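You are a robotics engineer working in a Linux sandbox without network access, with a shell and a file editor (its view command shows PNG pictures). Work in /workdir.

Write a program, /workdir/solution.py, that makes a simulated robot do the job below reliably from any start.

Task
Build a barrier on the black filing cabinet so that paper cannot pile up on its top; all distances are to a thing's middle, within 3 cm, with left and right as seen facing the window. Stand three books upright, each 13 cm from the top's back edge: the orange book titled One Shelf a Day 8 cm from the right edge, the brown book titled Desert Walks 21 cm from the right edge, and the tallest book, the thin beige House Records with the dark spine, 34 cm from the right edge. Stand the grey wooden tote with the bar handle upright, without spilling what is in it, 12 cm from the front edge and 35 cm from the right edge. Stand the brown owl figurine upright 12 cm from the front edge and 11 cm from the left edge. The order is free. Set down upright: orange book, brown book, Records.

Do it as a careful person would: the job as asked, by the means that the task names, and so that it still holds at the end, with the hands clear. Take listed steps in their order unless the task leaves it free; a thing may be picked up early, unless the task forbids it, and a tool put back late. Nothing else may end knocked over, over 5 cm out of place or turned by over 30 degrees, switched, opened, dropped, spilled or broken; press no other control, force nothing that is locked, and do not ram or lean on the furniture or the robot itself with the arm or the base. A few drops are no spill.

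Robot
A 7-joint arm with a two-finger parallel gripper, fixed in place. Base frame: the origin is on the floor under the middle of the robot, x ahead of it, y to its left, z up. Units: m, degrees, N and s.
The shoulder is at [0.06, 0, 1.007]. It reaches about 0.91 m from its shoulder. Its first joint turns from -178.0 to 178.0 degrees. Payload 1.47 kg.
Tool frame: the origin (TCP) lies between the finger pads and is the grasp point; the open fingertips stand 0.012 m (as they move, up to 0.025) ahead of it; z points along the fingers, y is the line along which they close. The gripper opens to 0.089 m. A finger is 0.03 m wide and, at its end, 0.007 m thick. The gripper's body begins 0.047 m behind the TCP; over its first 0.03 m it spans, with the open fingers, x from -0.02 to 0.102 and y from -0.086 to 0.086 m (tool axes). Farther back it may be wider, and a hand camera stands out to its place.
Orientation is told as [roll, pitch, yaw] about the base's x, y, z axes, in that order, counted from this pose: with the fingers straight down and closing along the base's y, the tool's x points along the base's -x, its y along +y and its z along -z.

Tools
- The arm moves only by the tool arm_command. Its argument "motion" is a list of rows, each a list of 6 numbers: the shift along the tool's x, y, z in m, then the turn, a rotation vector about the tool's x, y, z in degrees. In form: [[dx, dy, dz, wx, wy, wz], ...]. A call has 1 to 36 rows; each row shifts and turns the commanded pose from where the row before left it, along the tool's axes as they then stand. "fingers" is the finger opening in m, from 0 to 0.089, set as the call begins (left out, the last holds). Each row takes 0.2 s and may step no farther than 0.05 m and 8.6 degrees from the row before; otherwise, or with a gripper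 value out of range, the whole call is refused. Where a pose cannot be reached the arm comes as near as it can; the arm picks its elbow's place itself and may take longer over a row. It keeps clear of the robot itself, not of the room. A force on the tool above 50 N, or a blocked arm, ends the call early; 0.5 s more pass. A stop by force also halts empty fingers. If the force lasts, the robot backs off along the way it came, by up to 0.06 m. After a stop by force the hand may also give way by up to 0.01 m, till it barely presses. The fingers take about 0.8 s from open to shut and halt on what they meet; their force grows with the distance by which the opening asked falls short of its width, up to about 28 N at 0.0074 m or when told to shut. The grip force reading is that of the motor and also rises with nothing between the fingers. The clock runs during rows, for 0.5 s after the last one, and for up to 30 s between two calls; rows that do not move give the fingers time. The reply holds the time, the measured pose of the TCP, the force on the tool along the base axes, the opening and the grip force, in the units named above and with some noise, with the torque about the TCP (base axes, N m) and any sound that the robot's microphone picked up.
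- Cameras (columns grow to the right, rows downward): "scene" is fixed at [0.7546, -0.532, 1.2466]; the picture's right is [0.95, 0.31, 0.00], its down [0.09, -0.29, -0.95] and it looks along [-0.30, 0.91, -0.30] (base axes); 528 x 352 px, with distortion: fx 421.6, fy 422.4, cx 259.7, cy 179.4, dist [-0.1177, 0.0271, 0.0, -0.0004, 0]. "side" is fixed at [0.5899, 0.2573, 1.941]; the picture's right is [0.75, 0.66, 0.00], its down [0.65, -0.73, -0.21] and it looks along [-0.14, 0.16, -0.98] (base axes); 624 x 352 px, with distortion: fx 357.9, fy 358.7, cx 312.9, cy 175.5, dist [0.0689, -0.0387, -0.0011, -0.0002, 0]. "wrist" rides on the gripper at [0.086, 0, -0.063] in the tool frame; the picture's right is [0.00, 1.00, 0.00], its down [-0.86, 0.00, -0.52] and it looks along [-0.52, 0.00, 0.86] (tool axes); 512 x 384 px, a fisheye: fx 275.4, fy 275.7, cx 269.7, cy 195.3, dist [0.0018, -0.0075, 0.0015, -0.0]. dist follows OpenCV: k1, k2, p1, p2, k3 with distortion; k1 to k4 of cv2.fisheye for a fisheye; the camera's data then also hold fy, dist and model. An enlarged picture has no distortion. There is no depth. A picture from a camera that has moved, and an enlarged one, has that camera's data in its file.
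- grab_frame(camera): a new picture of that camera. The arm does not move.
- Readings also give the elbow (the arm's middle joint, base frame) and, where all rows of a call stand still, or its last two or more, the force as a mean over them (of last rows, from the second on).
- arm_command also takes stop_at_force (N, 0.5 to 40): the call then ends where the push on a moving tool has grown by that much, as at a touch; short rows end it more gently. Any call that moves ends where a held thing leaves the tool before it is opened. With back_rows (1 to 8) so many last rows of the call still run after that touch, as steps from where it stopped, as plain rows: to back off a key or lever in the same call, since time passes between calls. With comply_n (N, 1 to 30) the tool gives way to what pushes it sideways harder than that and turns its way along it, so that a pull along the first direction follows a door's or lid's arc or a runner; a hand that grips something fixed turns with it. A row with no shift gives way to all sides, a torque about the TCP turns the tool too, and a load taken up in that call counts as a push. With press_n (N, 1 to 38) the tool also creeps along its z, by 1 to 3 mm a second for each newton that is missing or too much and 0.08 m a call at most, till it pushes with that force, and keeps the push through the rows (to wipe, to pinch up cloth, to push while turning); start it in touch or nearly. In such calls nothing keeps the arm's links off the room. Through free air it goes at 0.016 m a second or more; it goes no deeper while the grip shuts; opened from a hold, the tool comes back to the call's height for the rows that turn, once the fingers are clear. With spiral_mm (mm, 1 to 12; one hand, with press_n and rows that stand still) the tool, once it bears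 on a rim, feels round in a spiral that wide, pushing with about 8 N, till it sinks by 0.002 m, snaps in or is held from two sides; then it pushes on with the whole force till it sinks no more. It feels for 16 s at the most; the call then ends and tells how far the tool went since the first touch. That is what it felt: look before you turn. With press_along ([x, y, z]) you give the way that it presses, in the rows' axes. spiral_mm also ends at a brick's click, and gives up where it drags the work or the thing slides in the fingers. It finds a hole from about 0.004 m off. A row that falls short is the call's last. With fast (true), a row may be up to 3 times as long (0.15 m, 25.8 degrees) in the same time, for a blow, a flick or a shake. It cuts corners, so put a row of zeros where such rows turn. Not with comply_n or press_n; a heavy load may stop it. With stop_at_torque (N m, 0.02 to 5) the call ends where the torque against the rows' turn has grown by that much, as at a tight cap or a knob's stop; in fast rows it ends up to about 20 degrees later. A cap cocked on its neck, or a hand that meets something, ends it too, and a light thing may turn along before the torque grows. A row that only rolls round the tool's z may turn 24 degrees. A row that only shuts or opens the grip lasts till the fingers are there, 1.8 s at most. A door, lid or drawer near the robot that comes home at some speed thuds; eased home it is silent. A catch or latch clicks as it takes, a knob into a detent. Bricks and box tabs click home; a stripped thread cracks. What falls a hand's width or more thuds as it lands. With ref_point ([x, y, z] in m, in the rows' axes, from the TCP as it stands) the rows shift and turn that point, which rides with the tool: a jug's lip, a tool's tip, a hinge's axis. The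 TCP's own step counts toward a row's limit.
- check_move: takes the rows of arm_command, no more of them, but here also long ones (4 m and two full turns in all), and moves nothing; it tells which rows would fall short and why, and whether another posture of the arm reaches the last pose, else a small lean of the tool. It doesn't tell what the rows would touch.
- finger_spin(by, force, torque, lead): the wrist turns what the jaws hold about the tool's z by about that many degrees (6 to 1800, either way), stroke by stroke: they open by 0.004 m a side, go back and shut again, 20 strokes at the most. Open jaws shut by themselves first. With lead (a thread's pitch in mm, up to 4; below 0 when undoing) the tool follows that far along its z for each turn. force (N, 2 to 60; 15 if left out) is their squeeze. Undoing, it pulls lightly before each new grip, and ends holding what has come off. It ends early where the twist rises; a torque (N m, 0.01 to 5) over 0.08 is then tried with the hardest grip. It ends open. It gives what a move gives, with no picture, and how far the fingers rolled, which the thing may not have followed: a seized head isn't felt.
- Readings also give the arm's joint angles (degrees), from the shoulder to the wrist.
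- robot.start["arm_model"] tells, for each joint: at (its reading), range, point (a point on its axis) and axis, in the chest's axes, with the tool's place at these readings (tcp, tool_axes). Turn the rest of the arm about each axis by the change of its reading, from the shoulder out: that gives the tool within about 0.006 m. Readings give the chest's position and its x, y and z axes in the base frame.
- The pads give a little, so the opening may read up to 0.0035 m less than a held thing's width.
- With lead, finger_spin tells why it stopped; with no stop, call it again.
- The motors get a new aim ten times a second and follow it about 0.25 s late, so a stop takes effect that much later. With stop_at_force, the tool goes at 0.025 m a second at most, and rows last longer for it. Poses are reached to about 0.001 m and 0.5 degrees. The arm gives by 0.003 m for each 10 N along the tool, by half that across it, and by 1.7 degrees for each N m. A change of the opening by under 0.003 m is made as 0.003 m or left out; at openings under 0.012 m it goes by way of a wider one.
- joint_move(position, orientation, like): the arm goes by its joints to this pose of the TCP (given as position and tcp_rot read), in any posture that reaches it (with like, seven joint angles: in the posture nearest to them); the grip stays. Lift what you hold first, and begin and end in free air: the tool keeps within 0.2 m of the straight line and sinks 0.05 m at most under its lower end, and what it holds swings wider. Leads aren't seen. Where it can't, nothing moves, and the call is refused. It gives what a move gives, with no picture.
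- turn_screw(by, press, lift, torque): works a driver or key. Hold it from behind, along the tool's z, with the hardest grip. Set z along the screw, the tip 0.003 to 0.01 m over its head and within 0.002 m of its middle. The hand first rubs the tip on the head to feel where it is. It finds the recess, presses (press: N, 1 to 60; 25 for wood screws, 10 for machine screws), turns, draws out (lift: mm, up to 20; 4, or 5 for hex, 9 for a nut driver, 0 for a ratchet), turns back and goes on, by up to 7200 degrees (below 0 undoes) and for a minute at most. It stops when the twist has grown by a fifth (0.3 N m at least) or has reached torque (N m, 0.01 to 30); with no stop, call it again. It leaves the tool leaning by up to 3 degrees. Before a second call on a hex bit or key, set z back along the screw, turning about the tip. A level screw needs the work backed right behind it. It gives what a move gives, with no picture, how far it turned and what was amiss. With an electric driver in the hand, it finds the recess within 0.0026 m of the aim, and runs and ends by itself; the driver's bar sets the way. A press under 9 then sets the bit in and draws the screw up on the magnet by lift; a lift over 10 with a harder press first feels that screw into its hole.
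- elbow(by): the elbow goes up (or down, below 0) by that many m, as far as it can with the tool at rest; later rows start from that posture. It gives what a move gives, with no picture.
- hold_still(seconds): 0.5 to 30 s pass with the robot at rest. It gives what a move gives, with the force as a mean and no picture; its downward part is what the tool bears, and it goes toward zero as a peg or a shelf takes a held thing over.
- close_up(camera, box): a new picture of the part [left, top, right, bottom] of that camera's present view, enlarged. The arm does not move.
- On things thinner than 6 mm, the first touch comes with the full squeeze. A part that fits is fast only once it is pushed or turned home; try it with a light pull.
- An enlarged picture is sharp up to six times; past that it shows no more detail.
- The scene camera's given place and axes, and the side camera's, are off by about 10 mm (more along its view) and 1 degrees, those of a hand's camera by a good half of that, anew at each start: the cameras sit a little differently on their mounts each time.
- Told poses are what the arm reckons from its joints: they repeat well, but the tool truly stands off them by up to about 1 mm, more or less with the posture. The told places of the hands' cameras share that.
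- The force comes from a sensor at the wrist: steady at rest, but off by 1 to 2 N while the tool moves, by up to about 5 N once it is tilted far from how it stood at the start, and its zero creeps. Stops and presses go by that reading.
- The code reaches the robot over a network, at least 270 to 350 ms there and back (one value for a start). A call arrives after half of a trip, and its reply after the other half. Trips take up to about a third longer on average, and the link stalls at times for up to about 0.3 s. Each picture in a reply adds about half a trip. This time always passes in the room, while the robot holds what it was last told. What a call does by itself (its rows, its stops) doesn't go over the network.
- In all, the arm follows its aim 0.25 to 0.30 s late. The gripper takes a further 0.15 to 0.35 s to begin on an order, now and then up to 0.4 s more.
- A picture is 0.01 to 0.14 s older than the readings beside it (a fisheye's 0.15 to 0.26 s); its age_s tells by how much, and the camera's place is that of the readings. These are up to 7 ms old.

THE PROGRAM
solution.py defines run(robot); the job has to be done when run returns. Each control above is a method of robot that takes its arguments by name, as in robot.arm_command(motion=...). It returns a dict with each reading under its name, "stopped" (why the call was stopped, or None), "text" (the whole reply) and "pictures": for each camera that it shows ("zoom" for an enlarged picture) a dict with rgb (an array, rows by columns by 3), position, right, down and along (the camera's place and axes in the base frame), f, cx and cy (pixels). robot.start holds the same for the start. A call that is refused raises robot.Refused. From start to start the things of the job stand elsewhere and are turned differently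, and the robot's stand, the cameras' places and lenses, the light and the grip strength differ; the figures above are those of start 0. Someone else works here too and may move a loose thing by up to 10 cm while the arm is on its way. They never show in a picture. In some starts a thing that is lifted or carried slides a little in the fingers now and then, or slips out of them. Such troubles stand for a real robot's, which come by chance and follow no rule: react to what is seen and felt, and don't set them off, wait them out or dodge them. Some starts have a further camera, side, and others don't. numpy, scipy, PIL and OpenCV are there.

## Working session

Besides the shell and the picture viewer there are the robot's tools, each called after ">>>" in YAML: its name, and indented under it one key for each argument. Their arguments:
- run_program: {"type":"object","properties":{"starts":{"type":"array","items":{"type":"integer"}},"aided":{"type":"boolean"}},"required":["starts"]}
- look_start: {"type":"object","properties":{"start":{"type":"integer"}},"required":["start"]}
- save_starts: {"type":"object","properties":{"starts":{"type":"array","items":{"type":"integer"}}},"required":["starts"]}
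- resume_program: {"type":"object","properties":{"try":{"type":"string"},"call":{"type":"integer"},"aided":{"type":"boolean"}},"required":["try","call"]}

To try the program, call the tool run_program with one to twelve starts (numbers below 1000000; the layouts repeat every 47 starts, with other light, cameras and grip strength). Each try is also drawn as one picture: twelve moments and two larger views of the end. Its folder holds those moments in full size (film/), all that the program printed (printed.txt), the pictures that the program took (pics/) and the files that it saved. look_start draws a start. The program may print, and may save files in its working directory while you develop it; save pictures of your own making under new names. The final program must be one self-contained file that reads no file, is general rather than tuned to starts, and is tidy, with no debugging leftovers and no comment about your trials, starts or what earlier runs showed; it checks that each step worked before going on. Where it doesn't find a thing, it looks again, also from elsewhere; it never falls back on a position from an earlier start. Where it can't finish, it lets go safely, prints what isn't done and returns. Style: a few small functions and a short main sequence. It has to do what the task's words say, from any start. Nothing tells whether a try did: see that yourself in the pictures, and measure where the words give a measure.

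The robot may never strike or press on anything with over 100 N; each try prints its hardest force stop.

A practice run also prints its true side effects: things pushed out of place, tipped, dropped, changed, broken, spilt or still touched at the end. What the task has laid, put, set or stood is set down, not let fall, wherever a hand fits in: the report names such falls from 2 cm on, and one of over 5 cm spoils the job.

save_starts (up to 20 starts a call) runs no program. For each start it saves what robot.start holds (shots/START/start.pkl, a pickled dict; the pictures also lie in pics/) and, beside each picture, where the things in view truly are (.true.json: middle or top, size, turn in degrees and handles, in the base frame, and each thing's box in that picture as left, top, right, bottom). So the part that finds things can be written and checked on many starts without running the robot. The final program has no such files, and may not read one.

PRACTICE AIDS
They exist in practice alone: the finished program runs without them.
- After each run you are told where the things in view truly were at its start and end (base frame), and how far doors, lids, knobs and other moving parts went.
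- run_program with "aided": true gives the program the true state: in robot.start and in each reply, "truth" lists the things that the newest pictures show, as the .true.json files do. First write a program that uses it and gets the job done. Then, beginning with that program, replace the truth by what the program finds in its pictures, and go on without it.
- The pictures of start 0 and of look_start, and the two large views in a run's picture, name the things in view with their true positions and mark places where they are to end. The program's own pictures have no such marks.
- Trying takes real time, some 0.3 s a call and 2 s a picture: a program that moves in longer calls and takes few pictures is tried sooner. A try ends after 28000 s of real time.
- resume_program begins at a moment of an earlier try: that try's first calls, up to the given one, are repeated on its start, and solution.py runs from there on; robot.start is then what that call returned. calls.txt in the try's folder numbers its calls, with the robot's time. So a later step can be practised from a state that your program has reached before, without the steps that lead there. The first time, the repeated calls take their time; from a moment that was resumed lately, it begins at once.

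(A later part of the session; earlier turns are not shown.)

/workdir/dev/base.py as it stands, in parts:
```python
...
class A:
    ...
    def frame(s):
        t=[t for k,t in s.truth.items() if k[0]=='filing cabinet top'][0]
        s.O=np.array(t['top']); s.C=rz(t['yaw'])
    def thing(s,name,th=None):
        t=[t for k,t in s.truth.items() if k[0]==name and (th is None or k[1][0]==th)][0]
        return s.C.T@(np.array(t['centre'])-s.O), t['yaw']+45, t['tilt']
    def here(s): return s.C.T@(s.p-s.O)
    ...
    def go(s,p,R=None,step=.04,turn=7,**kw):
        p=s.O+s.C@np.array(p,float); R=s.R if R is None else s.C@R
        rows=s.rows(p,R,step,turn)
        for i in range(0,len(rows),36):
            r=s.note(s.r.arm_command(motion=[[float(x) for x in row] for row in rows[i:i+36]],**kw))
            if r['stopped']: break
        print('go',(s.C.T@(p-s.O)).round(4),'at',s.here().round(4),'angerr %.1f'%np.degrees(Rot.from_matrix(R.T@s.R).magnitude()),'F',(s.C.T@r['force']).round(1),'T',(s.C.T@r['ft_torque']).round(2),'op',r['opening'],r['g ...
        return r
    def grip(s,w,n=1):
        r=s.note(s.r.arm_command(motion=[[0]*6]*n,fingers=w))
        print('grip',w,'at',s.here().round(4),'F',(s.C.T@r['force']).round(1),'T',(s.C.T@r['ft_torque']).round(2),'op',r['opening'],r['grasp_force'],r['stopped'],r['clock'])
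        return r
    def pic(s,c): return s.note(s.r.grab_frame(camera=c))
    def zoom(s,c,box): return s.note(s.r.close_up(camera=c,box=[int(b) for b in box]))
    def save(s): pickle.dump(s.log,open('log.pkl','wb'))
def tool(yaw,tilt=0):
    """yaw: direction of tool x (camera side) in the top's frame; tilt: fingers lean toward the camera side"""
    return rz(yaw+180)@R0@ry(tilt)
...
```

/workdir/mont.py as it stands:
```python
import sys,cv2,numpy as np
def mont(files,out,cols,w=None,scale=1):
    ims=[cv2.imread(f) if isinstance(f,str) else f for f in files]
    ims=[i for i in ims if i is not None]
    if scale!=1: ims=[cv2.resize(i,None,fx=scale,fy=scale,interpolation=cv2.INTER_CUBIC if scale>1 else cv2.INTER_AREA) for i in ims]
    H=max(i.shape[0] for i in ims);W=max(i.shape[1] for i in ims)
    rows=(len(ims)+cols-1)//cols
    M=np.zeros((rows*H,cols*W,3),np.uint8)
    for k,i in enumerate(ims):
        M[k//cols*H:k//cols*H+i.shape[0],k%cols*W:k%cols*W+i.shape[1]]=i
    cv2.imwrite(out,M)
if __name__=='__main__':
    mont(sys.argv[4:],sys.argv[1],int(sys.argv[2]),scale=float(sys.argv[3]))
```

View /workdir/v/a.png

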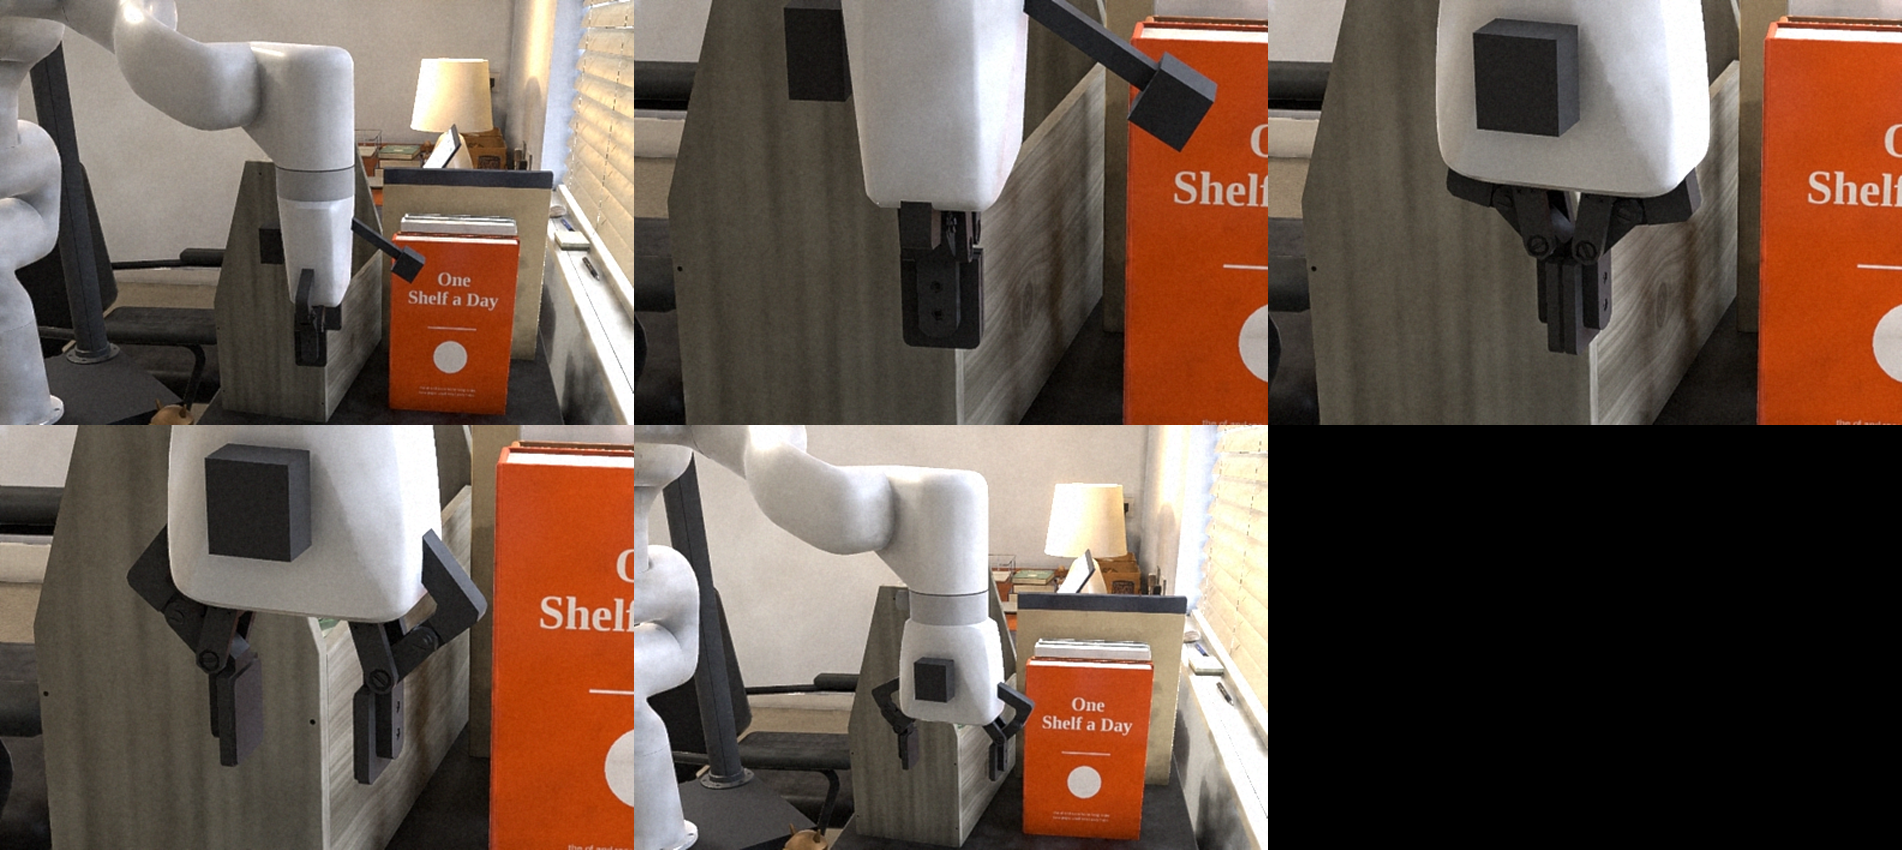

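View /workdir/v/b.png

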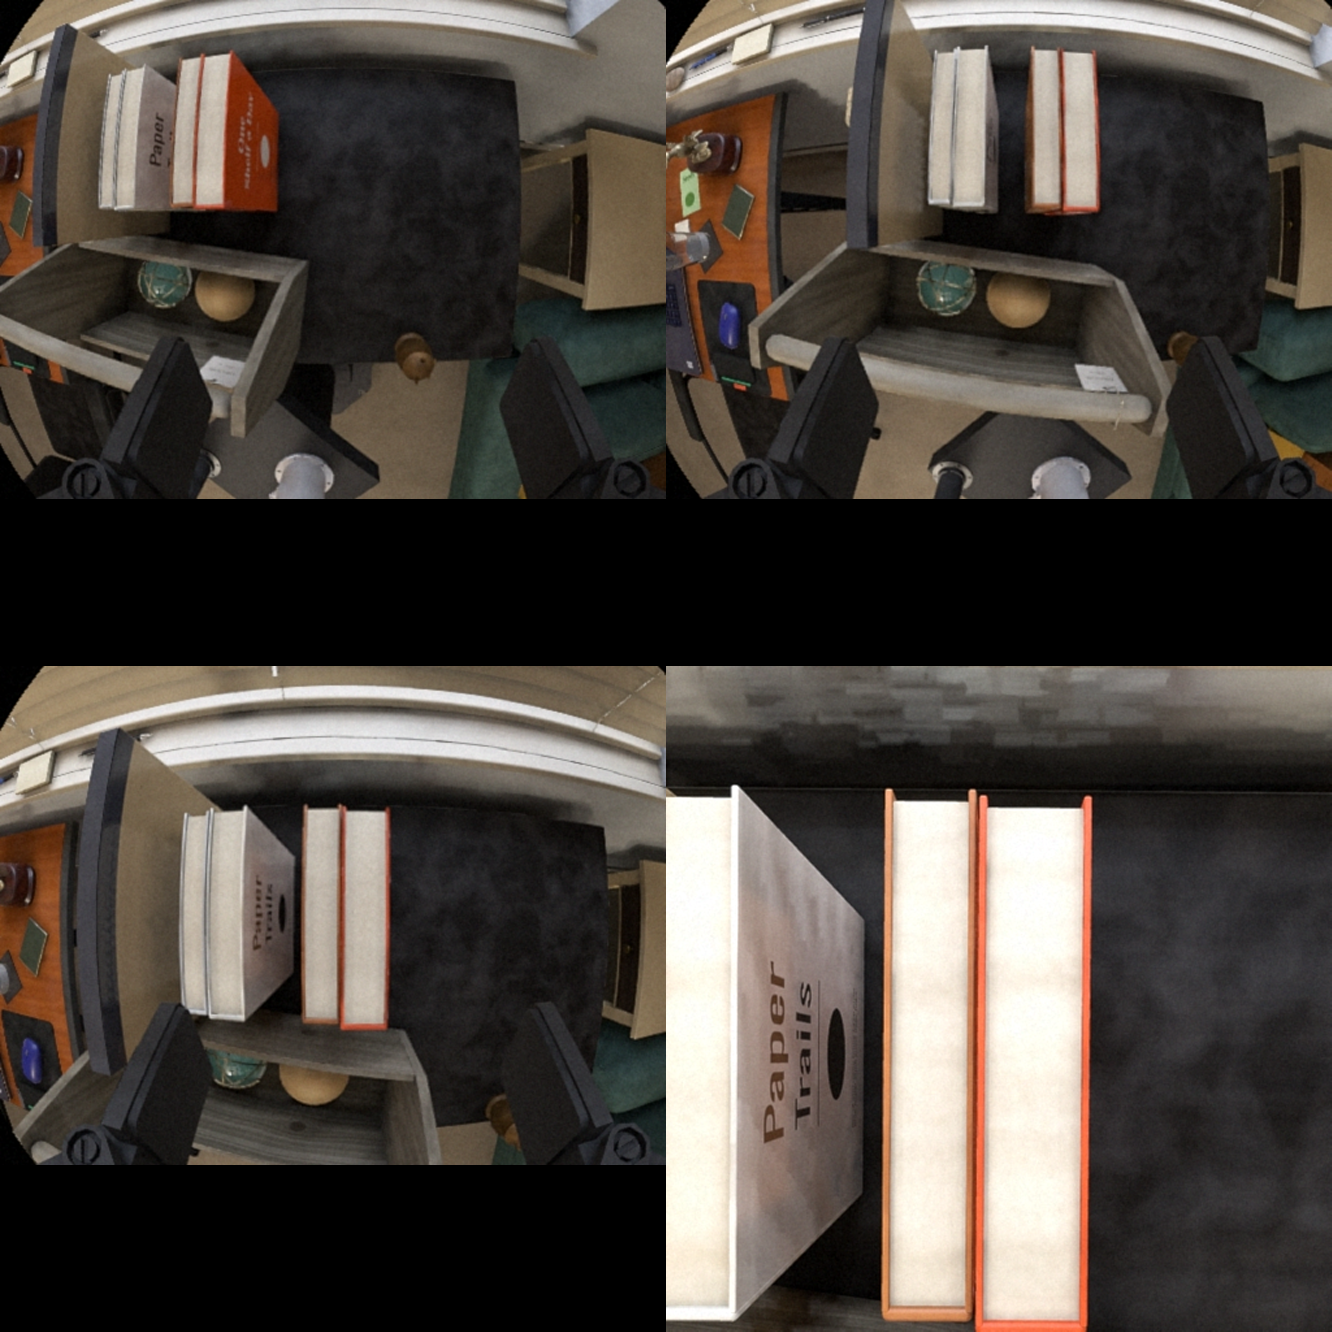

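```bash
cd /workdir; cat > dev/e2.py <<'E'
def show(a):
    a.pic('side')
    for n,th in [('hardback book',.034),('hardback book',.028)]:
        p,y,t=a.thing(n,th); print('    ',n,th,p.round(4),y,t)
def run(robot):
    a=A(robot); a.frame()
    a.go(a.here()*[1,1,0]+[0,0,.47])
    R=tool(90,15)
    a.go([-.04,-.05,.45],R,fingers=0.06)
    a.go([-.04,.085,.29],R)
    a.go([-.04,.085,.277],R)
    r=a.go([-.04,.085,.25],R,stop_at_force=2,step=.002); print(r['text'])
    r=a.go(a.here(),R)
    z=a.here()[2]
    a.go([-.04,.085,z+.01],R)
    a.go([-.0075,.085,z+.01],R)
    r=a.go([-.0075,.085,.25],R,stop_at_force=2,step=.002); print(r['text'])
    r=a.go(a.here(),R)
    a.go([-.0075,.085,z+.015],R)
    a.go([-.04,.085,z+.015],R)
    a.go([-.04,.085,z+.001],R,step=.005)
    a.zoom('wrist',[150,150,390,383])
    for u in [-.03,-.025,-.02,-.015,-.012]:
        a.go([u,.085,z+.001],R,step=.003)
    a.zoom('wrist',[150,150,390,383]); show(a)
    a.go([-.012,.085,z-.035],R,step=.005,stop_at_force=8)
    a.zoom('wrist',[150,150,390,383]); show(a)
    a.grip(0.0)
    show(a)
    h=a.here()
    a.go(h+[0,0,.005],R,step=.003)
    a.go(h+[0,0,.015],R,step=.003)
    a.go(h+[0.1,0,.015],R,step=.015)
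    show(a)
    a.go(h+[0.1,0,-.015],R,step=.003,stop_at_force=4)
    a.go(a.here(),R)
    show(a)
    a.grip(.06)
    a.go(a.here()+[0,0,.1],R)
    show(a)
    a.save()
E
cat dev/base.py dev/e2.py > solution.py
```

```text
(no output)
```

>>> run_program:
  starts: [2]
  aided: true

```text
start 2: the program ran to its end; ended at 54 s after 36 calls; force stops 0; side effects: none; picture: runs/005_start2/film.png
truly, at the start (base frame, m): hardback book middle [0.483, 0.478, 0.904], turned -45.0 degrees; filing cabinet top top [0.449, 0.386, 0.78], turned -45.0 degrees; hardback book middle [0.462, 0.503, 0.902], turned -45.0 degrees; record book middle [0.357, 0.623, 0.932], turned -45.0 degrees; wooden tote middle [0.249, 0.405, 0.955], turned -53.0 degrees; owl figurine middle [0.432, 0.089, 0.831], turned 29.0 degrees; hang tag middle [0.329, 0.3, 1.08], turned to 0.0 degrees (shut -80.0, open 80.0); hardback book middle [0.41, 0.555, 0.903], turned -45.0 degrees; hardback book middle [0.391, 0.575, 0.903], turned -45.0 degrees; wooden ball middle [0.299, 0.374, 0.837], turned -15.0 degrees; glass float ball middle [0.233, 0.461, 0.837], turned -15.0 degrees; granite wedge middle [0.303, 0.694, 0.794], turned -45.0 degrees
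truly, at the end (base frame, m): hardback book middle [0.573, 0.388, 0.904], turned -45.0 degrees; filing cabinet top top [0.449, 0.386, 0.78], turned -45.0 degrees; hardback book middle [0.462, 0.503, 0.902], turned -45.0 degrees; record book middle [0.357, 0.623, 0.932], turned -45.0 degrees; wooden tote middle [0.249, 0.405, 0.955], turned -53.0 degrees; owl figurine middle [0.432, 0.089, 0.831], turned 29.0 degrees; hang tag middle [0.329, 0.3, 1.08], turned to 0.0 degrees (shut -80.0, open 80.0); hardback book middle [0.41, 0.555, 0.903], turned -45.0 degrees; hardback book middle [0.391, 0.575, 0.903], turned -45.0 degrees; wooden ball middle [0.299, 0.374, 0.837], turned -15.0 degrees; glass float ball middle [0.233, 0.461, 0.837], turned -15.0 degrees
truly, parts that move: hang tag turns from -80 (shut) to 80 (open) degrees: 0 at the start, 0 to 0 on the way, 0 at the end; fourth blind slat turns from 0 (shut) to 85 (open) degrees: 0 at the start, 0 to 0 on the way, 0 at the end; third blind slat turns from 0 (shut) to 85 (open) degrees: 0 at the start, 0 to 0 on the way, 0 at the end; fifth blind slat turns from 0 (shut) to 85 (open) degrees: 0 at the start, 0 to 0 on the way, 0 at the end; second blind slat turns from 0 (shut) to 85 (open) degrees: 0 at the start, 0 to 0 on the way, 0 at the end; first blind slat turns from 0 (shut) to 85 (open) degrees: 0 at the start, 0 to 0 on the way, 0 at the end
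] T [ 0.02 -0.05 -0.01] op 0.06 0.1 None [52.5, 18.9, -7.7, 83.9, 2.7, 62.2, -0.3] 31.9
go [-0.012   0.085   0.2695] at [-0.0118  0.0853  0.2704] angerr 0.2 F [-0.9  0.2  0.1] T [-0.01 -0.08 -0.03] op 0.06 0.5 None [52.2, 19.1, -7.7, 83.5, 2.8, 62.5, -0.6] 33.1
     hardback book 0.034 [-0.0325  0.0891  0.125 ] 0.0 4
     hardback book 0.028 [-0.0735  0.0919  0.122 ] 0.0 0
go [-0.012   0.085   0.2335] at [-0.0122  0.0853  0.2336] angerr 0.6 F [-0.8  0.1  0.1] T [ 0.01 -0.06 -0.02] op 0.06 0.1 None [52.2, 19.8, -7.4, 88.3, 2.2, 57.5, -0.3] 36.5
     hardback book 0.034 [-0.0311  0.0891  0.125 ] 0.0 4
     hardback book 0.028 [-0.0735  0.0919  0.122 ] 0.0 0
grip 0.0 at [-0.0137  0.0851  0.234 ] F [-2.8 -0.4  1.8] T [-0.08  0.52 -0.04] op 0.0377 27.1 None 39.6
     hardback book 0.034 [-0.0233  0.0884  0.125 ] 1.0 6
     hardback book 0.028 [-0.0735  0.0919  0.122 ] 0.0 0
go [-0.0137  0.0851  0.239 ] at [-0.0117  0.0851  0.2356] angerr 0.5 F [-1.2 -1.6 -3.2] T [-0.    0.1   0.05] op 0.0339 28.5 None [52.2, 19.4, -7.4, 88.7, 2.1, 57.2, -0.3] 41.3
go [-0.0137  0.0851  0.249 ] at [-0.0144  0.0849  0.2522] angerr 0.4 F [-0.4 -0.  -7.6] T [-0.03 -0.07 -0.02] op 0.0339 27.4 None [52.3, 18.8, -7.2, 86.9, 2.1, 59.1, 0.0] 43.3
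go [0.0863 0.0851 0.249 ] at [0.0861 0.0863 0.2486] angerr 0.2 F [-0.4 -0.1 -7.5] T [ 0.   -0.04  0.  ] op 0.0339 27.6 None [43.4, 20.8, -8.7, 84.6, 6.1, 60.0, -11.8] 45.5
     hardback book 0.034 [0.0863 0.0905 0.137 ] 0.0 0
     hardback book 0.028 [-0.0735  0.0919  0.122 ] 0.0 0
go [0.0863 0.0851 0.219 ] at [0.087  0.0853 0.2357] angerr 0.2 F [-0.4 -0.8 -4.4] T [ 0.08 -0.04 -0.01] op 0.0339 27.3 stopped in row 7: the force on the tool changed by as much as was asked; the commanded pose now lies on the row's line, as far along as the tool got [43.2, 20.8, -8.5, 86.7, 6.1, 57.9, -11.9] 48.4
go [0.087  0.0853 0.2357] at [0.0874 0.0846 0.2358] angerr 0.1 F [ 0.1 -0.8 -5.4] T [ 0.06 -0.23 -0.07] op 0.0339 27.4 None [43.1, 20.7, -8.4, 86.8, 6.3, 58.0, -11.9] 49.5
     hardback book 0.034 [0.0863 0.0891 0.124 ] 0.0 0
     hardback book 0.028 [-0.0735  0.0919  0.122 ] 0.0 0
grip 0.06 at [0.087  0.0849 0.2359] F [-0.1 -0.  -0.1] T [ 0.01 -0.03  0.  ] op 0.0597 0.0 None 51.6
go [0.087  0.0849 0.3359] at [0.0866 0.0852 0.3363] angerr 0.3 F [ 0.1 -0.2  0.4] T [ 0.01  0.   -0.01] op 0.0597 0.0 None [41.6, 22.7, -7.7, 67.4, 6.0, 75.5, -11.1] 53.3
     hardback book 0.034 [0.0863 0.0891 0.124 ] 0.0 0
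     hardback book 0.028 [-0.0735  0.0919  0.122 ] 0.0 0
```

```bash
cd /workdir; grep -v -E '^(chest|joints allow|elbow|joint ang|tcp_rot|opening|grasp_f|clock)' runs/005_start2/printed.txt | head -32 | cut -c1-260; P=runs/005_start2/pics; python3 mont.py v/a.png 3 1 $P/*_zoom.png
```

```text
go [-0.1001 -0.0593  0.47  ] at [-0.1001 -0.0595  0.4703] angerr 0.2 F [-0.4 -0.1  0.2] T [ 0.01 -0.05  0.  ] op 0.0887 0.1 None [55.6, 24.8, 1.5, 33.6, -0.7, 121.4, -123.5] 1.4
go [-0.04 -0.05  0.45] at [-0.04   -0.0499  0.45  ] angerr 0.4 F [-0.4  0.1  0.2] T [-0.02 -0.05 -0.01] op 0.06 0.1 None [53.6, -1.3, -3.6, 79.0, -1.4, 87.7, 5.1] 6.3
go [-0.04   0.085  0.29 ] at [-0.0402  0.0847  0.2913] angerr 0.1 F [ 0.  -0.3  0.5] T [ 0.01 -0.01  0.  ] op 0.06 0.0 None [55.3, 19.4, -8.3, 79.7, 2.3, 66.0, 2.2] 9.2
go [-0.04   0.085  0.277] at [-0.0403  0.0856  0.2751] angerr 0.1 F [-0.3 -0.3  0.1] T [ 0.03 -0.04 -0.01] op 0.06 0.1 None [55.3, 19.4, -8.2, 82.2, 2.3, 63.5, 2.2] 11.0
go [-0.04   0.085  0.25 ] at [-0.04    0.0858  0.2682] angerr 0.2 F [-0.1 -0.2  0.9] T [-0.04 -0.01  0.01] op 0.06 0.1 stopped in row 6: the force on the tool changed by as much as was asked; the commanded pose now lies on the row's line, as far along as the t
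position: [0.4814, 0.475, 1.0482]
force: [-0.2, -0.1, 0.9]
ft_torque: [-0.04, 0.02, 0.01]
stopped in row 6: the force on the tool changed by as much as was asked; the commanded pose now lies on the row's line, as far along as the tool got
go [-0.04    0.0858  0.2682] at [-0.0402  0.0858  0.2685] angerr 0.4 F [-0.1  0.1  1. ] T [-0.01  0.02  0.  ] op 0.06 0.2 None [55.4, 19.5, -8.1, 83.3, 1.7, 62.3, 2.4] 14.1
go [-0.04    0.085   0.2785] at [-0.0398  0.0848  0.2774] angerr 0.2 F [-0.4 -0.1  0. ] T [ 0.01 -0.06 -0.01] op 0.06 0.0 None [55.1, 19.3, -8.0, 82.1, 2.3, 63.8, 2.1] 15.3
go [-0.0075  0.085   0.2785] at [-0.0081  0.0855  0.2791] angerr 0.1 F [-0.6 -0.2  0.3] T [ 0.01 -0.08 -0.02] op 0.06 0.0 None [52.5, 19.2, -8.5, 82.0, 3.2, 64.0, -1.2] 17.1
go [-0.0075  0.085   0.25  ] at [-0.0081  0.0859  0.2719] angerr 0.1 F [-0.3 -0.4  0.8] T [-0.01 -0.04  0.  ] op 0.06 0.2 stopped in row 6: the force on the tool changed by as much as was asked; the commanded pose now lies on the row's line, as far along as th
position: [0.504, 0.4525, 1.0519]
force: [-0.5, -0.1, 0.8]
ft_torque: [-0.03, -0.02, 0.0]
stopped in row 6: the force on the tool changed by as much as was asked; the commanded pose now lies on the row's line, as far along as the tool got
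go [-0.0081  0.0859  0.2719] at [-0.008   0.0848  0.2721] angerr 0.1 F [-0.2 -0.1  0.3] T [ 0.   -0.03  0.  ] op 0.06 0.0 None [52.4, 19.0, -8.4, 83.4, 3.1, 62.8, -1.2] 20.9
go [-0.0075  0.085   0.2835] at [-0.0068  0.0849  0.2834] angerr 0.1 F [-0.2 -0.1  0.2] T [ 0.01 -0.05 -0.01] op 0.06 0.1 None [52.2, 19.0, -8.4, 81.5, 3.1, 64.6, -1.3] 22.0
go [-0.04    0.085   0.2835] at [-0.039   0.0855  0.2837] angerr 0.6 F [-0.2 -0.1  0. ] T [ 0.01 -0.04  0.  ] op 0.06 0.0 None [54.4, 19.8, -7.3, 80.1, 2.0, 65.7, 1.8] 23.8
go [-0.04    0.085   0.2695] at [-0.0415  0.0851  0.2693] angerr 0.1 F [-0.5 -0.4  0.1] T [ 0.05 -0.08 -0.01] op 0.06 0.0 None [54.7, 19.2, -7.2, 83.4, 1.7, 62.5, 2.7] 26.1
go [-0.03    0.085   0.2695] at [-0.0298  0.0851  0.2696] angerr 0.1 F [-0.5  0.1  0.2] T [-0.02 -0.06 -0.01] op 0.06 0.1 None [53.8, 19.1, -7.4, 83.6, 2.1, 62.4, 1.5] 28.2
go [-0.025   0.085   0.2695] at [-0.0247  0.0844  0.2697] angerr 0.2 F [-1.  -0.   0.1] T [ 0.04 -0.06 -0.03] op 0.06 0.0 None [53.3, 19.0, -7.5, 83.8, 2.3, 62.4, 0.9] 29.4
go [-0.02    0.085   0.2695] at [-0.0202  0.0853  0.2699] angerr 0.4 F [-0.8 -0.1  0.1] T [ 0.01 -0.06 -0.02] op 0.06 0.6 None [52.8, 19.1, -7.5, 83.5, 2.6, 62.5, -0.3] 30.6
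go [-0.015   0.085   0.2695] at [-0.015   0.0847  0.2686] angerr 0.1 F [-0.6 -0.1 -0.2] T [ 0.02 -0.05 -0.01] op 0.06 0.1 None [52.5, 18.9, -7.7, 83.9, 2.7, 62.2, -0.3] 31.9
go [-0.012   0.085   0.2695] at [-0.0118  0.0853  0.2704] angerr 0.2 F [-0.9  0.2  0.1] T [-0.01 -0.08 -0.03] op 0.06 0.5 None [52.2, 19.1, -7.7, 83.5, 2.8, 62.5, -0.6] 33.1
     hardback book 0.034 [-0.0325  0.0891  0.125 ] 0.0 4
     hardback book 0.028 [-0.0735  0.0919  0.122 ] 0.0 0
go [-0.012   0.085   0.2335] at [-0.0122  0.0853  0.2336] angerr 0.6 F [-0.8  0.1  0.1] T [ 0.01 -0.06 -0.02] op 0.06 0.1 None [52.2, 19.8, -7.4, 88.3, 2.2, 57.5, -0.3] 36.5
     hardback book 0.034 [-0.0311  0.0891  0.125 ] 0.0 4
     hardback book 0.028 [-0.0735  0.0919  0.122 ] 0.0 0
grip 0.0 at [-0.0137  0.0851  0.234 ] F [-2.8 -0.4  1.8] T [-0.08  0.52 -0.04] op 0.0377 27.1 None 39.6
```

View /workdir/v/a.png

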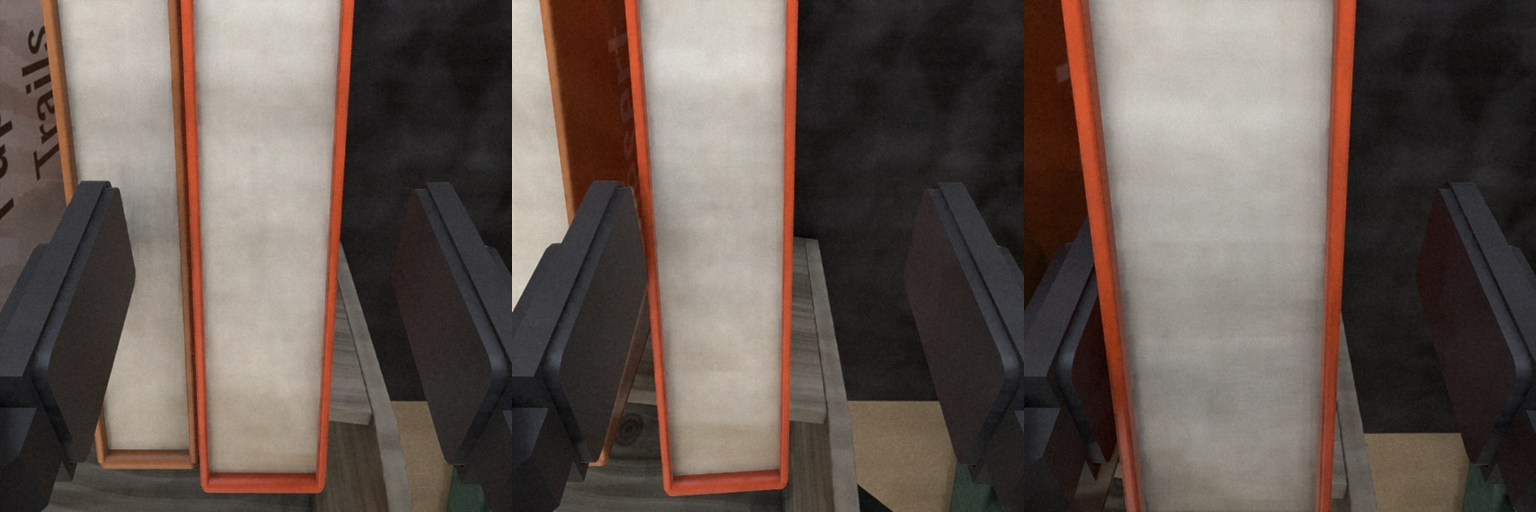

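```bash
cd /workdir; python3 - <<'E'
import pickle,os,numpy as np
for s in sorted(int(x) for x in os.listdir('shots')):
    if not os.path.exists(f'shots/{s}/start.pkl'): continue
    d=pickle.load(open(f'shots/{s}/start.pkl','rb'))
    w=d['pictures']['wrist'];c=d['pictures']['scene']
    print(s,d['joint angles'],d['elbow'][2],w['rgb'].shape[:2],w['f'],w['cx'],w['cy'],(w['position']-d['position']).round(3),w['along'].round(2)[[0,2]],c['position'].round(2),c['rgb'].shape[:2])
E
cat > dev/kin.py <<'E'
import numpy as np
exec(open('dev/base.py').read())
def links(S,p,R):
    z=R[:,2]; f=(p-S)/np.linalg.norm(p-S)
    for _ in range(8):
        n=f-z*(f@z); n/=np.linalg.norm(n)
        W=p-.247*z-.076*n
        d=W-S; L=np.linalg.norm(d); e=d/L
        up=np.array([0,0,1.])-e*e[2]; up/=np.linalg.norm(up)
        a=np.clip((L*L+.2976**2-.351**2)/(2*L),-.2976,.2976)
        E=S+a*e+np.sqrt(.2976**2-a*a)*up
        g=(W-E)/np.linalg.norm(W-E); h=up-g*(g@up); h/=np.linalg.norm(h)
        f=g*.9753-h*.2207
    return L,E,W,f
if __name__=='__main__':
    for S in [(-.002,-.598),(.098,-.598),(.048,-.498)]:
        S=np.array([*S,.227]); print(S)
        for nm,p in [('orange goal',(.3,.11,.235)),('brown goal',(.17,.11,.235)),('orange',(-.04,.09,.235)),('record',(-.233,.103,.29)),('recgoal',(.04,.11,.29))]:
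            print(' ',nm,[(t,round(links(S,np.array(p),tool(90,t))[0],3),round(links(S,np.array(p),tool(90,t))[2][2],3)) for t in (0,10,15,20,25,30,35,40)])
    print(links(np.array([-.002,-.548,.227]),np.array([.1997,-.0516,.4394]),tool(90,8.9)))
E
python3 dev/kin.py | sed 's/np.float64//g'
```

```text
0 [69.7, -38.1, -37.9, 112.4, -22.4, 98.8, -145.3] 1.2629 (384, 512) 275.4 269.7 195.3 [-0.085  0.     0.063] [ 0.51 -0.86] [ 0.75 -0.53  1.25] (352, 528)
1 [85.9, -9.2, 0.8, 91.9, 0.1, 97.2, -93.3] 1.305 (384, 512) 275.4 269.7 195.3 [-0.086 -0.     0.063] [ 0.52 -0.85] [ 0.62 -0.52  1.35] (352, 528)
2 [56.1, 5.8, 0.2, 83.0, 0.0, 91.3, -123.7] 1.2928 (384, 512) 275.4 269.7 195.3 [-0.087  0.     0.063] [ 0.52 -0.86] [ 1.16 -0.2   1.27] (352, 528)
3 [61.1, -41.9, -20.6, 117.3, -14.0, 102.5, -138.0] 1.258 (384, 512) 275.4 269.7 195.3 [-0.086  0.     0.063] [ 0.52 -0.86] [ 1.12 -0.15  1.27] (352, 528)
4 [-78.1, -47.3, 42.9, 107.1, 31.8, 108.4, 145.2] 1.2342 (384, 512) 275.4 269.7 195.3 [-0.086  0.001  0.063] [ 0.52 -0.86] [ 1.15 -0.07  1.35] (352, 528)
6 [53.2, -35.1, -11.1, 109.8, -6.6, 104.8, -137.5] 1.2761 (384, 512) 275.4 269.7 195.3 [-0.086  0.001  0.063] [ 0.52 -0.86] [ 0.45 -0.59  1.29] (352, 528)
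7 [34.1, 0.8, 2.9, 90.9, -0.1, 88.2, -143.0] 1.2991 (384, 512) 275.4 269.7 195.3 [-0.087  0.     0.063] [ 0.52 -0.86] [ 1.2  -0.13  1.29] (352, 528)
8 [70.6, -35.9, -37.1, 116.8, -20.7, 93.1, -142.1] 1.269 (384, 512) 275.4 269.7 195.3 [-0.085 -0.     0.063] [ 0.52 -0.86] [ 0.6  -0.55  1.29] (352, 528)
9 [45.4, -10.4, -0.9, 101.2, -0.1, 89.2, -135.4] 1.3051 (384, 512) 275.4 269.7 195.3 [-0.087 -0.     0.063] [ 0.52 -0.86] [ 0.78 -0.79  1.32] (352, 528)
10 [86.8, -21.0, 0.3, 117.5, 0.1, 83.4, -93.0] 1.2989 (384, 512) 275.4 269.7 195.3 [-0.086  0.     0.063] [ 0.51 -0.86] [ 0.78 -0.73  1.48] (352, 528)
11 [64.0, -32.7, -40.4, 113.5, -20.6, 92.5, -152.8] 1.2751 (384, 512) 275.4 269.7 195.3 [-0.086 -0.001  0.063] [ 0.52 -0.86] [ 0.85 -0.74  1.32] (352, 528)
12 [88.5, -17.8, 0.6, 114.3, 0.1, 83.5, -90.8] 1.302 (384, 512) 275.4 269.7 195.3 [-0.086  0.001  0.063] [ 0.52 -0.86] [ 0.5  -0.54  1.31] (352, 528)
13 [-79.6, -50.1, 44.3, 118.2, 33.0, 100.4, 139.0] 1.224 (384, 512) 275.4 269.7 195.3 [-0.087 -0.001  0.063] [ 0.52 -0.86] [ 0.78 -0.49  1.33] (352, 528)
14 [74.8, -18.5, -39.5, 107.1, -11.6, 87.3, -142.8] 1.2981 (384, 512) 275.4 269.7 195.3 [-0.087 -0.001  0.063] [ 0.52 -0.86] [ 0.67 -0.49  1.25] (352, 528)
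15 [68.7, -36.4, -38.0, 105.5, -22.1, 103.6, -148.9] 1.2669 (384, 512) 275.4 269.7 195.3 [-0.086  0.     0.063] [ 0.52 -0.86] [ 0.43 -0.57  1.24] (352, 528)
16 [29.9, -3.3, -1.3, 96.9, -0.1, 86.4, -151.5] 1.3029 (384, 512) 275.4 269.7 195.3 [-0.085 -0.001  0.063] [ 0.52 -0.86] [ 0.42 -0.57  1.32] (352, 528)
18 [86.4, -42.2, -38.2, 103.2, -26.2, 110.0, -133.3] 1.252 (384, 512) 275.4 269.7 195.3 [-0.086  0.     0.063] [ 0.52 -0.86] [ 1.09 -0.19  1.27] (352, 528)
19 [68.1, -24.3, -37.9, 101.5, -14.8, 97.8, -149.2] 1.291 (384, 512) 275.4 269.7 195.3 [-0.09   0.001  0.061] [ 0.52 -0.86] [0.18 0.27 2.3 ] (352, 528)
20 [81.7, -3.1, 2.7, 91.2, 0.1, 91.9, -95.5] 1.302 (384, 512) 275.4 269.7 195.3 [-0.086 -0.     0.063] [ 0.52 -0.86] [ 0.94 -0.82  1.28] (352, 528)
21 [91.0, -5.1, 0.6, 97.1, 0.0, 88.1, -88.4] 1.3038 (384, 512) 275.4 269.7 195.3 [-0.086  0.     0.063] [ 0.52 -0.86] [ 0.48 -0.59  1.26] (352, 528)
22 [51.2, 4.0, 0.3, 89.2, 0.0, 86.9, -128.5] 1.2962 (384, 512) 275.4 269.7 195.3 [-0.087  0.     0.063] [ 0.51 -0.86] [ 0.68 -0.47  1.36] (352, 528)
23 [85.2, -17.7, 0.7, 110.7, 0.3, 87.0, -94.2] 1.3019 (384, 512) 275.4 269.7 195.3 [-0.087 -0.001  0.063] [ 0.52 -0.86] [0.61 0.27 1.9 ] (352, 528)
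24 [94.4, -12.1, 0.3, 93.0, -0.1, 99.2, -85.4] 1.3051 (384, 512) 275.4 269.7 195.3 [-0.087 -0.001  0.063] [ 0.52 -0.85] [ 0.56 -0.47  1.34] (352, 528)
25 [62.8, -1.9, 1.0, 82.7, 0.0, 99.0, -116.1] 1.3021 (384, 512) 275.4 269.7 195.3 [-0.086  0.     0.063] [ 0.52 -0.86] [ 0.45 -0.9   1.36] (352, 528)
26 [92.7, -14.3, 0.4, 99.1, 0.1, 95.2, -87.0] 1.304 (384, 512) 275.4 269.7 195.3 [-0.086  0.001  0.063] [ 0.52 -0.86] [ 1.29 -0.4   1.51] (352, 528)
27 [96.9, -19.0, 0.4, 115.3, 0.1, 83.8, -82.7] 1.301 (384, 512) 275.4 269.7 195.3 [-0.087  0.     0.063] [ 0.52 -0.86] [ 0.55 -0.58  1.22] (352, 528)
28 [70.0, -17.6, 0.6, 100.7, 0.2, 96.8, -109.4] 1.302 (384, 512) 275.4 269.7 195.3 [-0.086 -0.001  0.063] [ 0.52 -0.86] [ 0.46 -0.52  1.26] (352, 528)
29 [41.1, -14.2, -1.7, 98.0, -0.4, 96.2, -140.7] 1.304 (384, 512) 275.4 269.7 195.3 [-0.087 -0.     0.063] [ 0.52 -0.86] [0.64 0.36 1.91] (352, 528)
30 [64.4, -33.1, -38.1, 108.1, -20.0, 98.5, -151.8] 1.2749 (384, 512) 275.4 269.7 195.3 [-0.087  0.001  0.063] [ 0.52 -0.86] [ 0.52 -0.55  1.25] (352, 528)
31 [58.5, -24.0, 0.2, 115.8, 0.1, 88.2, -121.3] 1.296 (384, 512) 275.4 269.7 195.3 [-0.087  0.     0.063] [ 0.52 -0.86] [ 0.74 -0.48  1.21] (352, 528)
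32 [44.2, -16.4, 0.2, 97.4, 0.0, 98.9, -135.7] 1.303 (384, 512) 275.4 269.7 195.3 [-0.087 -0.     0.063] [ 0.52 -0.85] [ 0.83 -0.73  1.38] (352, 528)
33 [65.9, -31.6, -37.9, 108.2, -19.0, 97.3, -150.1] 1.2781 (384, 512) 275.4 269.7 195.3 [-0.085  0.     0.063] [ 0.52 -0.86] [ 1.15 -0.11  1.33] (352, 528)
34 [64.5, -21.8, 0.2, 115.0, 0.1, 86.7, -115.4] 1.2989 (384, 512) 275.4 269.7 195.3 [-0.087 -0.     0.063] [ 0.52 -0.86] [ 0.91 -0.81  1.39] (352, 528)
35 [38.7, -9.8, -2.3, 95.2, -0.4, 94.6, -143.6] 1.3051 (384, 512) 275.4 269.7 195.3 [-0.087 -0.001  0.063] [ 0.52 -0.86] [0.66 0.43 1.93] (352, 528)
36 [98.2, -16.8, 0.3, 96.7, 0.1, 100.1, -81.6] 1.3029 (384, 512) 275.4 269.7 195.3 [-0.085 -0.     0.063] [ 0.52 -0.86] [ 0.44 -0.61  1.18] (352, 528)
37 [77.3, -7.0, 0.7, 93.1, 0.1, 93.9, -101.9] 1.304 (384, 512) 275.4 269.7 195.3 [-0.086  0.     0.063] [ 0.52 -0.86] [ 0.5  -0.86  1.31] (352, 528)
38 [72.5, -0.7, 0.4, 84.6, 0.0, 96.1, -107.0] 1.301 (384, 512) 275.4 269.7 195.3 [-0.086 -0.001  0.063] [ 0.52 -0.86] [ 0.98 -0.4   1.22] (352, 528)
39 [83.5, -19.4, 0.5, 101.9, 0.5, 97.6, -96.0] 1.3011 (384, 512) 275.4 269.7 195.3 [-0.086 -0.     0.063] [ 0.51 -0.86] [ 0.45 -0.62  1.14] (352, 528)
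40 [-83.6, -62.0, 40.9, 117.7, 38.5, 111.8, 134.9] 1.1801 (384, 512) 275.4 269.7 195.3 [-0.086 -0.001  0.063] [ 0.52 -0.86] [ 1.11 -0.17  1.32] (352, 528)
41 [72.3, -6.9, -15.1, 88.3, -1.8, 98.5, -122.8] 1.3042 (384, 512) 275.4 269.7 195.3 [-0.087  0.     0.063] [ 0.52 -0.86] [ 1.17 -0.14  1.34] (352, 528)
42 [55.9, 4.0, 0.1, 92.3, 0.0, 83.6, -124.0] 1.296 (384, 512) 275.4 269.7 195.3 [-0.086 -0.001  0.063] [ 0.52 -0.86] [ 1.15 -0.06  1.36] (352, 528)
43 [62.2, -39.1, -19.5, 111.5, -12.6, 105.5, -136.5] 1.2658 (384, 512) 275.4 269.7 195.3 [-0.086 -0.     0.063] [ 0.52 -0.86] [ 0.64 -0.52  1.26] (352, 528)
45 [89.0, -17.5, 0.2, 112.7, 0.1, 84.8, -90.8] 1.3019 (384, 512) 275.4 269.7 195.3 [-0.086  0.001  0.063] [ 0.52 -0.85] [ 0.8  -0.78  1.51] (352, 528)
46 [94.2, -8.7, 0.2, 104.1, 0.0, 84.5, -85.7] 1.3049 (384, 512) 275.4 269.7 195.3 [-0.087  0.     0.063] [ 0.52 -0.86] [ 0.54 -0.51  1.36] (352, 528)
52 [97.8, 0.5, 0.8, 86.0, 0.0, 93.5, -81.5] 1.3001 (384, 512) 275.4 269.7 195.3 [-0.086 -0.001  0.063] [ 0.52 -0.86] [ 0.83 -0.81  1.35] (352, 528)
64 [85.3, -15.4, 1.1, 106.1, 0.3, 89.2, -93.6] 1.303 (384, 512) 275.4 269.7 195.3 [-0.086 -0.001  0.063] [ 0.52 -0.86] [ 0.5  -0.57  1.22] (352, 528)
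1000 [67.0, -11.9, 0.8, 95.0, 0.2, 97.0, -112.2] 1.3049 (384, 512) 275.4 269.7 195.3 [-0.086 -0.001  0.063] [ 0.52 -0.86] [ 1.13 -0.2   1.34] (352, 528)
20001 [52.3, -7.9, 1.3, 94.4, 0.2, 93.5, -126.5] 1.3039 (384, 512) 275.4 269.7 195.3 [-0.087 -0.     0.063] [ 0.52 -0.86] [0.43 0.42 2.3 ] (352, 528)
300002 [73.1, -47.7, -43.3, 121.1, -31.1, 96.6, -143.2] 1.232 (384, 512) 275.4 269.7 195.3 [-0.087 -0.     0.063] [ 0.52 -0.85] [ 1.03 -0.22  1.37] (352, 528)
[-0.002 -0.598  0.227]
  orange goal [(0, (0.739), (0.482)), (10, (0.698), (0.466)), (15, (0.677), (0.456)), (20, (0.657), (0.444)), (25, (0.638), (0.431)), (30, (0.62), (0.417)), (35, (0.603), (0.403)), (40, (0.588), (0.389))]
  brown goal [(0, (0.701), (0.482)), (10, (0.657), (0.465)), (15, (0.635), (0.455)), (20, (0.614), (0.442)), (25, (0.594), (0.428)), (30, (0.574), (0.414)), (35, (0.556), (0.398)), (40, (0.54), (0.383))]
  orange [(0, (0.664), (0.482)), (10, (0.619), (0.465)), (15, (0.597), (0.454)), (20, (0.575), (0.441)), (25, (0.553), (0.427)), (30, (0.533), (0.411)), (35, (0.513), (0.394)), (40, (0.495), (0.376))]
  record [(0, (0.731), (0.537)), (10, (0.688), (0.521)), (15, (0.667), (0.51)), (20, (0.646), (0.498)), (25, (0.625), (0.484)), (30, (0.606), (0.47)), (35, (0.587), (0.454)), (40, (0.57), (0.439))]
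  recgoal [(0, (0.705), (0.537)), (10, (0.66), (0.52)), (15, (0.638), (0.509)), (20, (0.615), (0.496)), (25, (0.594), (0.482)), (30, (0.572), (0.466)), (35, (0.552), (0.449)), (40, (0.533), (0.431))]
[ 0.098 -0.598  0.227]
  orange goal [(0, (0.708), (0.482)), (10, (0.664), (0.466)), (15, (0.643), (0.455)), (20, (0.622), (0.443)), (25, (0.602), (0.429)), (30, (0.583), (0.414)), (35, (0.565), (0.399)), (40, (0.549), (0.384))]
  brown goal [(0, (0.685), (0.482)), (10, (0.64), (0.465)), (15, (0.618), (0.454)), (20, (0.596), (0.441)), (25, (0.575), (0.427)), (30, (0.555), (0.411)), (35, (0.535), (0.395)), (40, (0.518), (0.377))]
  orange [(0, (0.676), (0.482)), (10, (0.632), (0.465)), (15, (0.61), (0.454)), (20, (0.588), (0.442)), (25, (0.567), (0.428)), (30, (0.547), (0.413)), (35, (0.529), (0.397)), (40, (0.513), (0.381))]
  record [(0, (0.765), (0.537)), (10, (0.724), (0.521)), (15, (0.704), (0.511)), (20, (0.684), (0.499)), (25, (0.664), (0.486)), (30, (0.645), (0.472)), (35, (0.628), (0.457)), (40, (0.611), (0.443))]
  recgoal [(0, (0.706), (0.537)), (10, (0.661), (0.52)), (15, (0.639), (0.509)), (20, (0.617), (0.496)), (25, (0.595), (0.482)), (30, (0.574), (0.466)), (35, (0.553), (0.449)), (40, (0.534), (0.431))]
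[ 0.048 -0.498  0.227]
  orange goal [(0, (0.636), (0.482)), (10, (0.594), (0.466)), (15, (0.573), (0.456)), (20, (0.553), (0.445)), (25, (0.534), (0.432)), (30, (0.516), (0.419)), (35, (0.499), (0.406)), (40, (0.486), (0.394))]
  brown goal [(0, (0.601), (0.482)), (10, (0.557), (0.465)), (15, (0.535), (0.455)), (20, (0.513), (0.442)), (25, (0.492), (0.428)), (30, (0.472), (0.413)), (35, (0.453), (0.398)), (40, (0.437), (0.383))]
  orange [(0, (0.578), (0.482)), (10, (0.533), (0.465)), (15, (0.511), (0.454)), (20, (0.489), (0.442)), (25, (0.468), (0.428)), (30, (0.447), (0.412)), (35, (0.428), (0.396)), (40, (0.411), (0.381))]
  record [(0, (0.664), (0.537)), (10, (0.624), (0.521)), (15, (0.603), (0.511)), (20, (0.583), (0.5)), (25, (0.564), (0.487)), (30, (0.545), (0.474)), (35, (0.527), (0.46)), (40, (0.512), (0.447))]
  recgoal [(0, (0.616), (0.537)), (10, (0.571), (0.52)), (15, (0.549), (0.509)), (20, (0.526), (0.496)), (25, (0.504), (0.482)), (30, (0.482), (0.466)), (35, (0.461), (0.449)), (40, (0.441), (0.43))]
((0.6160561602388137), array([ 0.04658514, -0.4380651 ,  0.49924908]), array([ 0.16995651, -0.15890941,  0.67260595]), array([0.38686556, 0.87537106, 0.28979152]))
```

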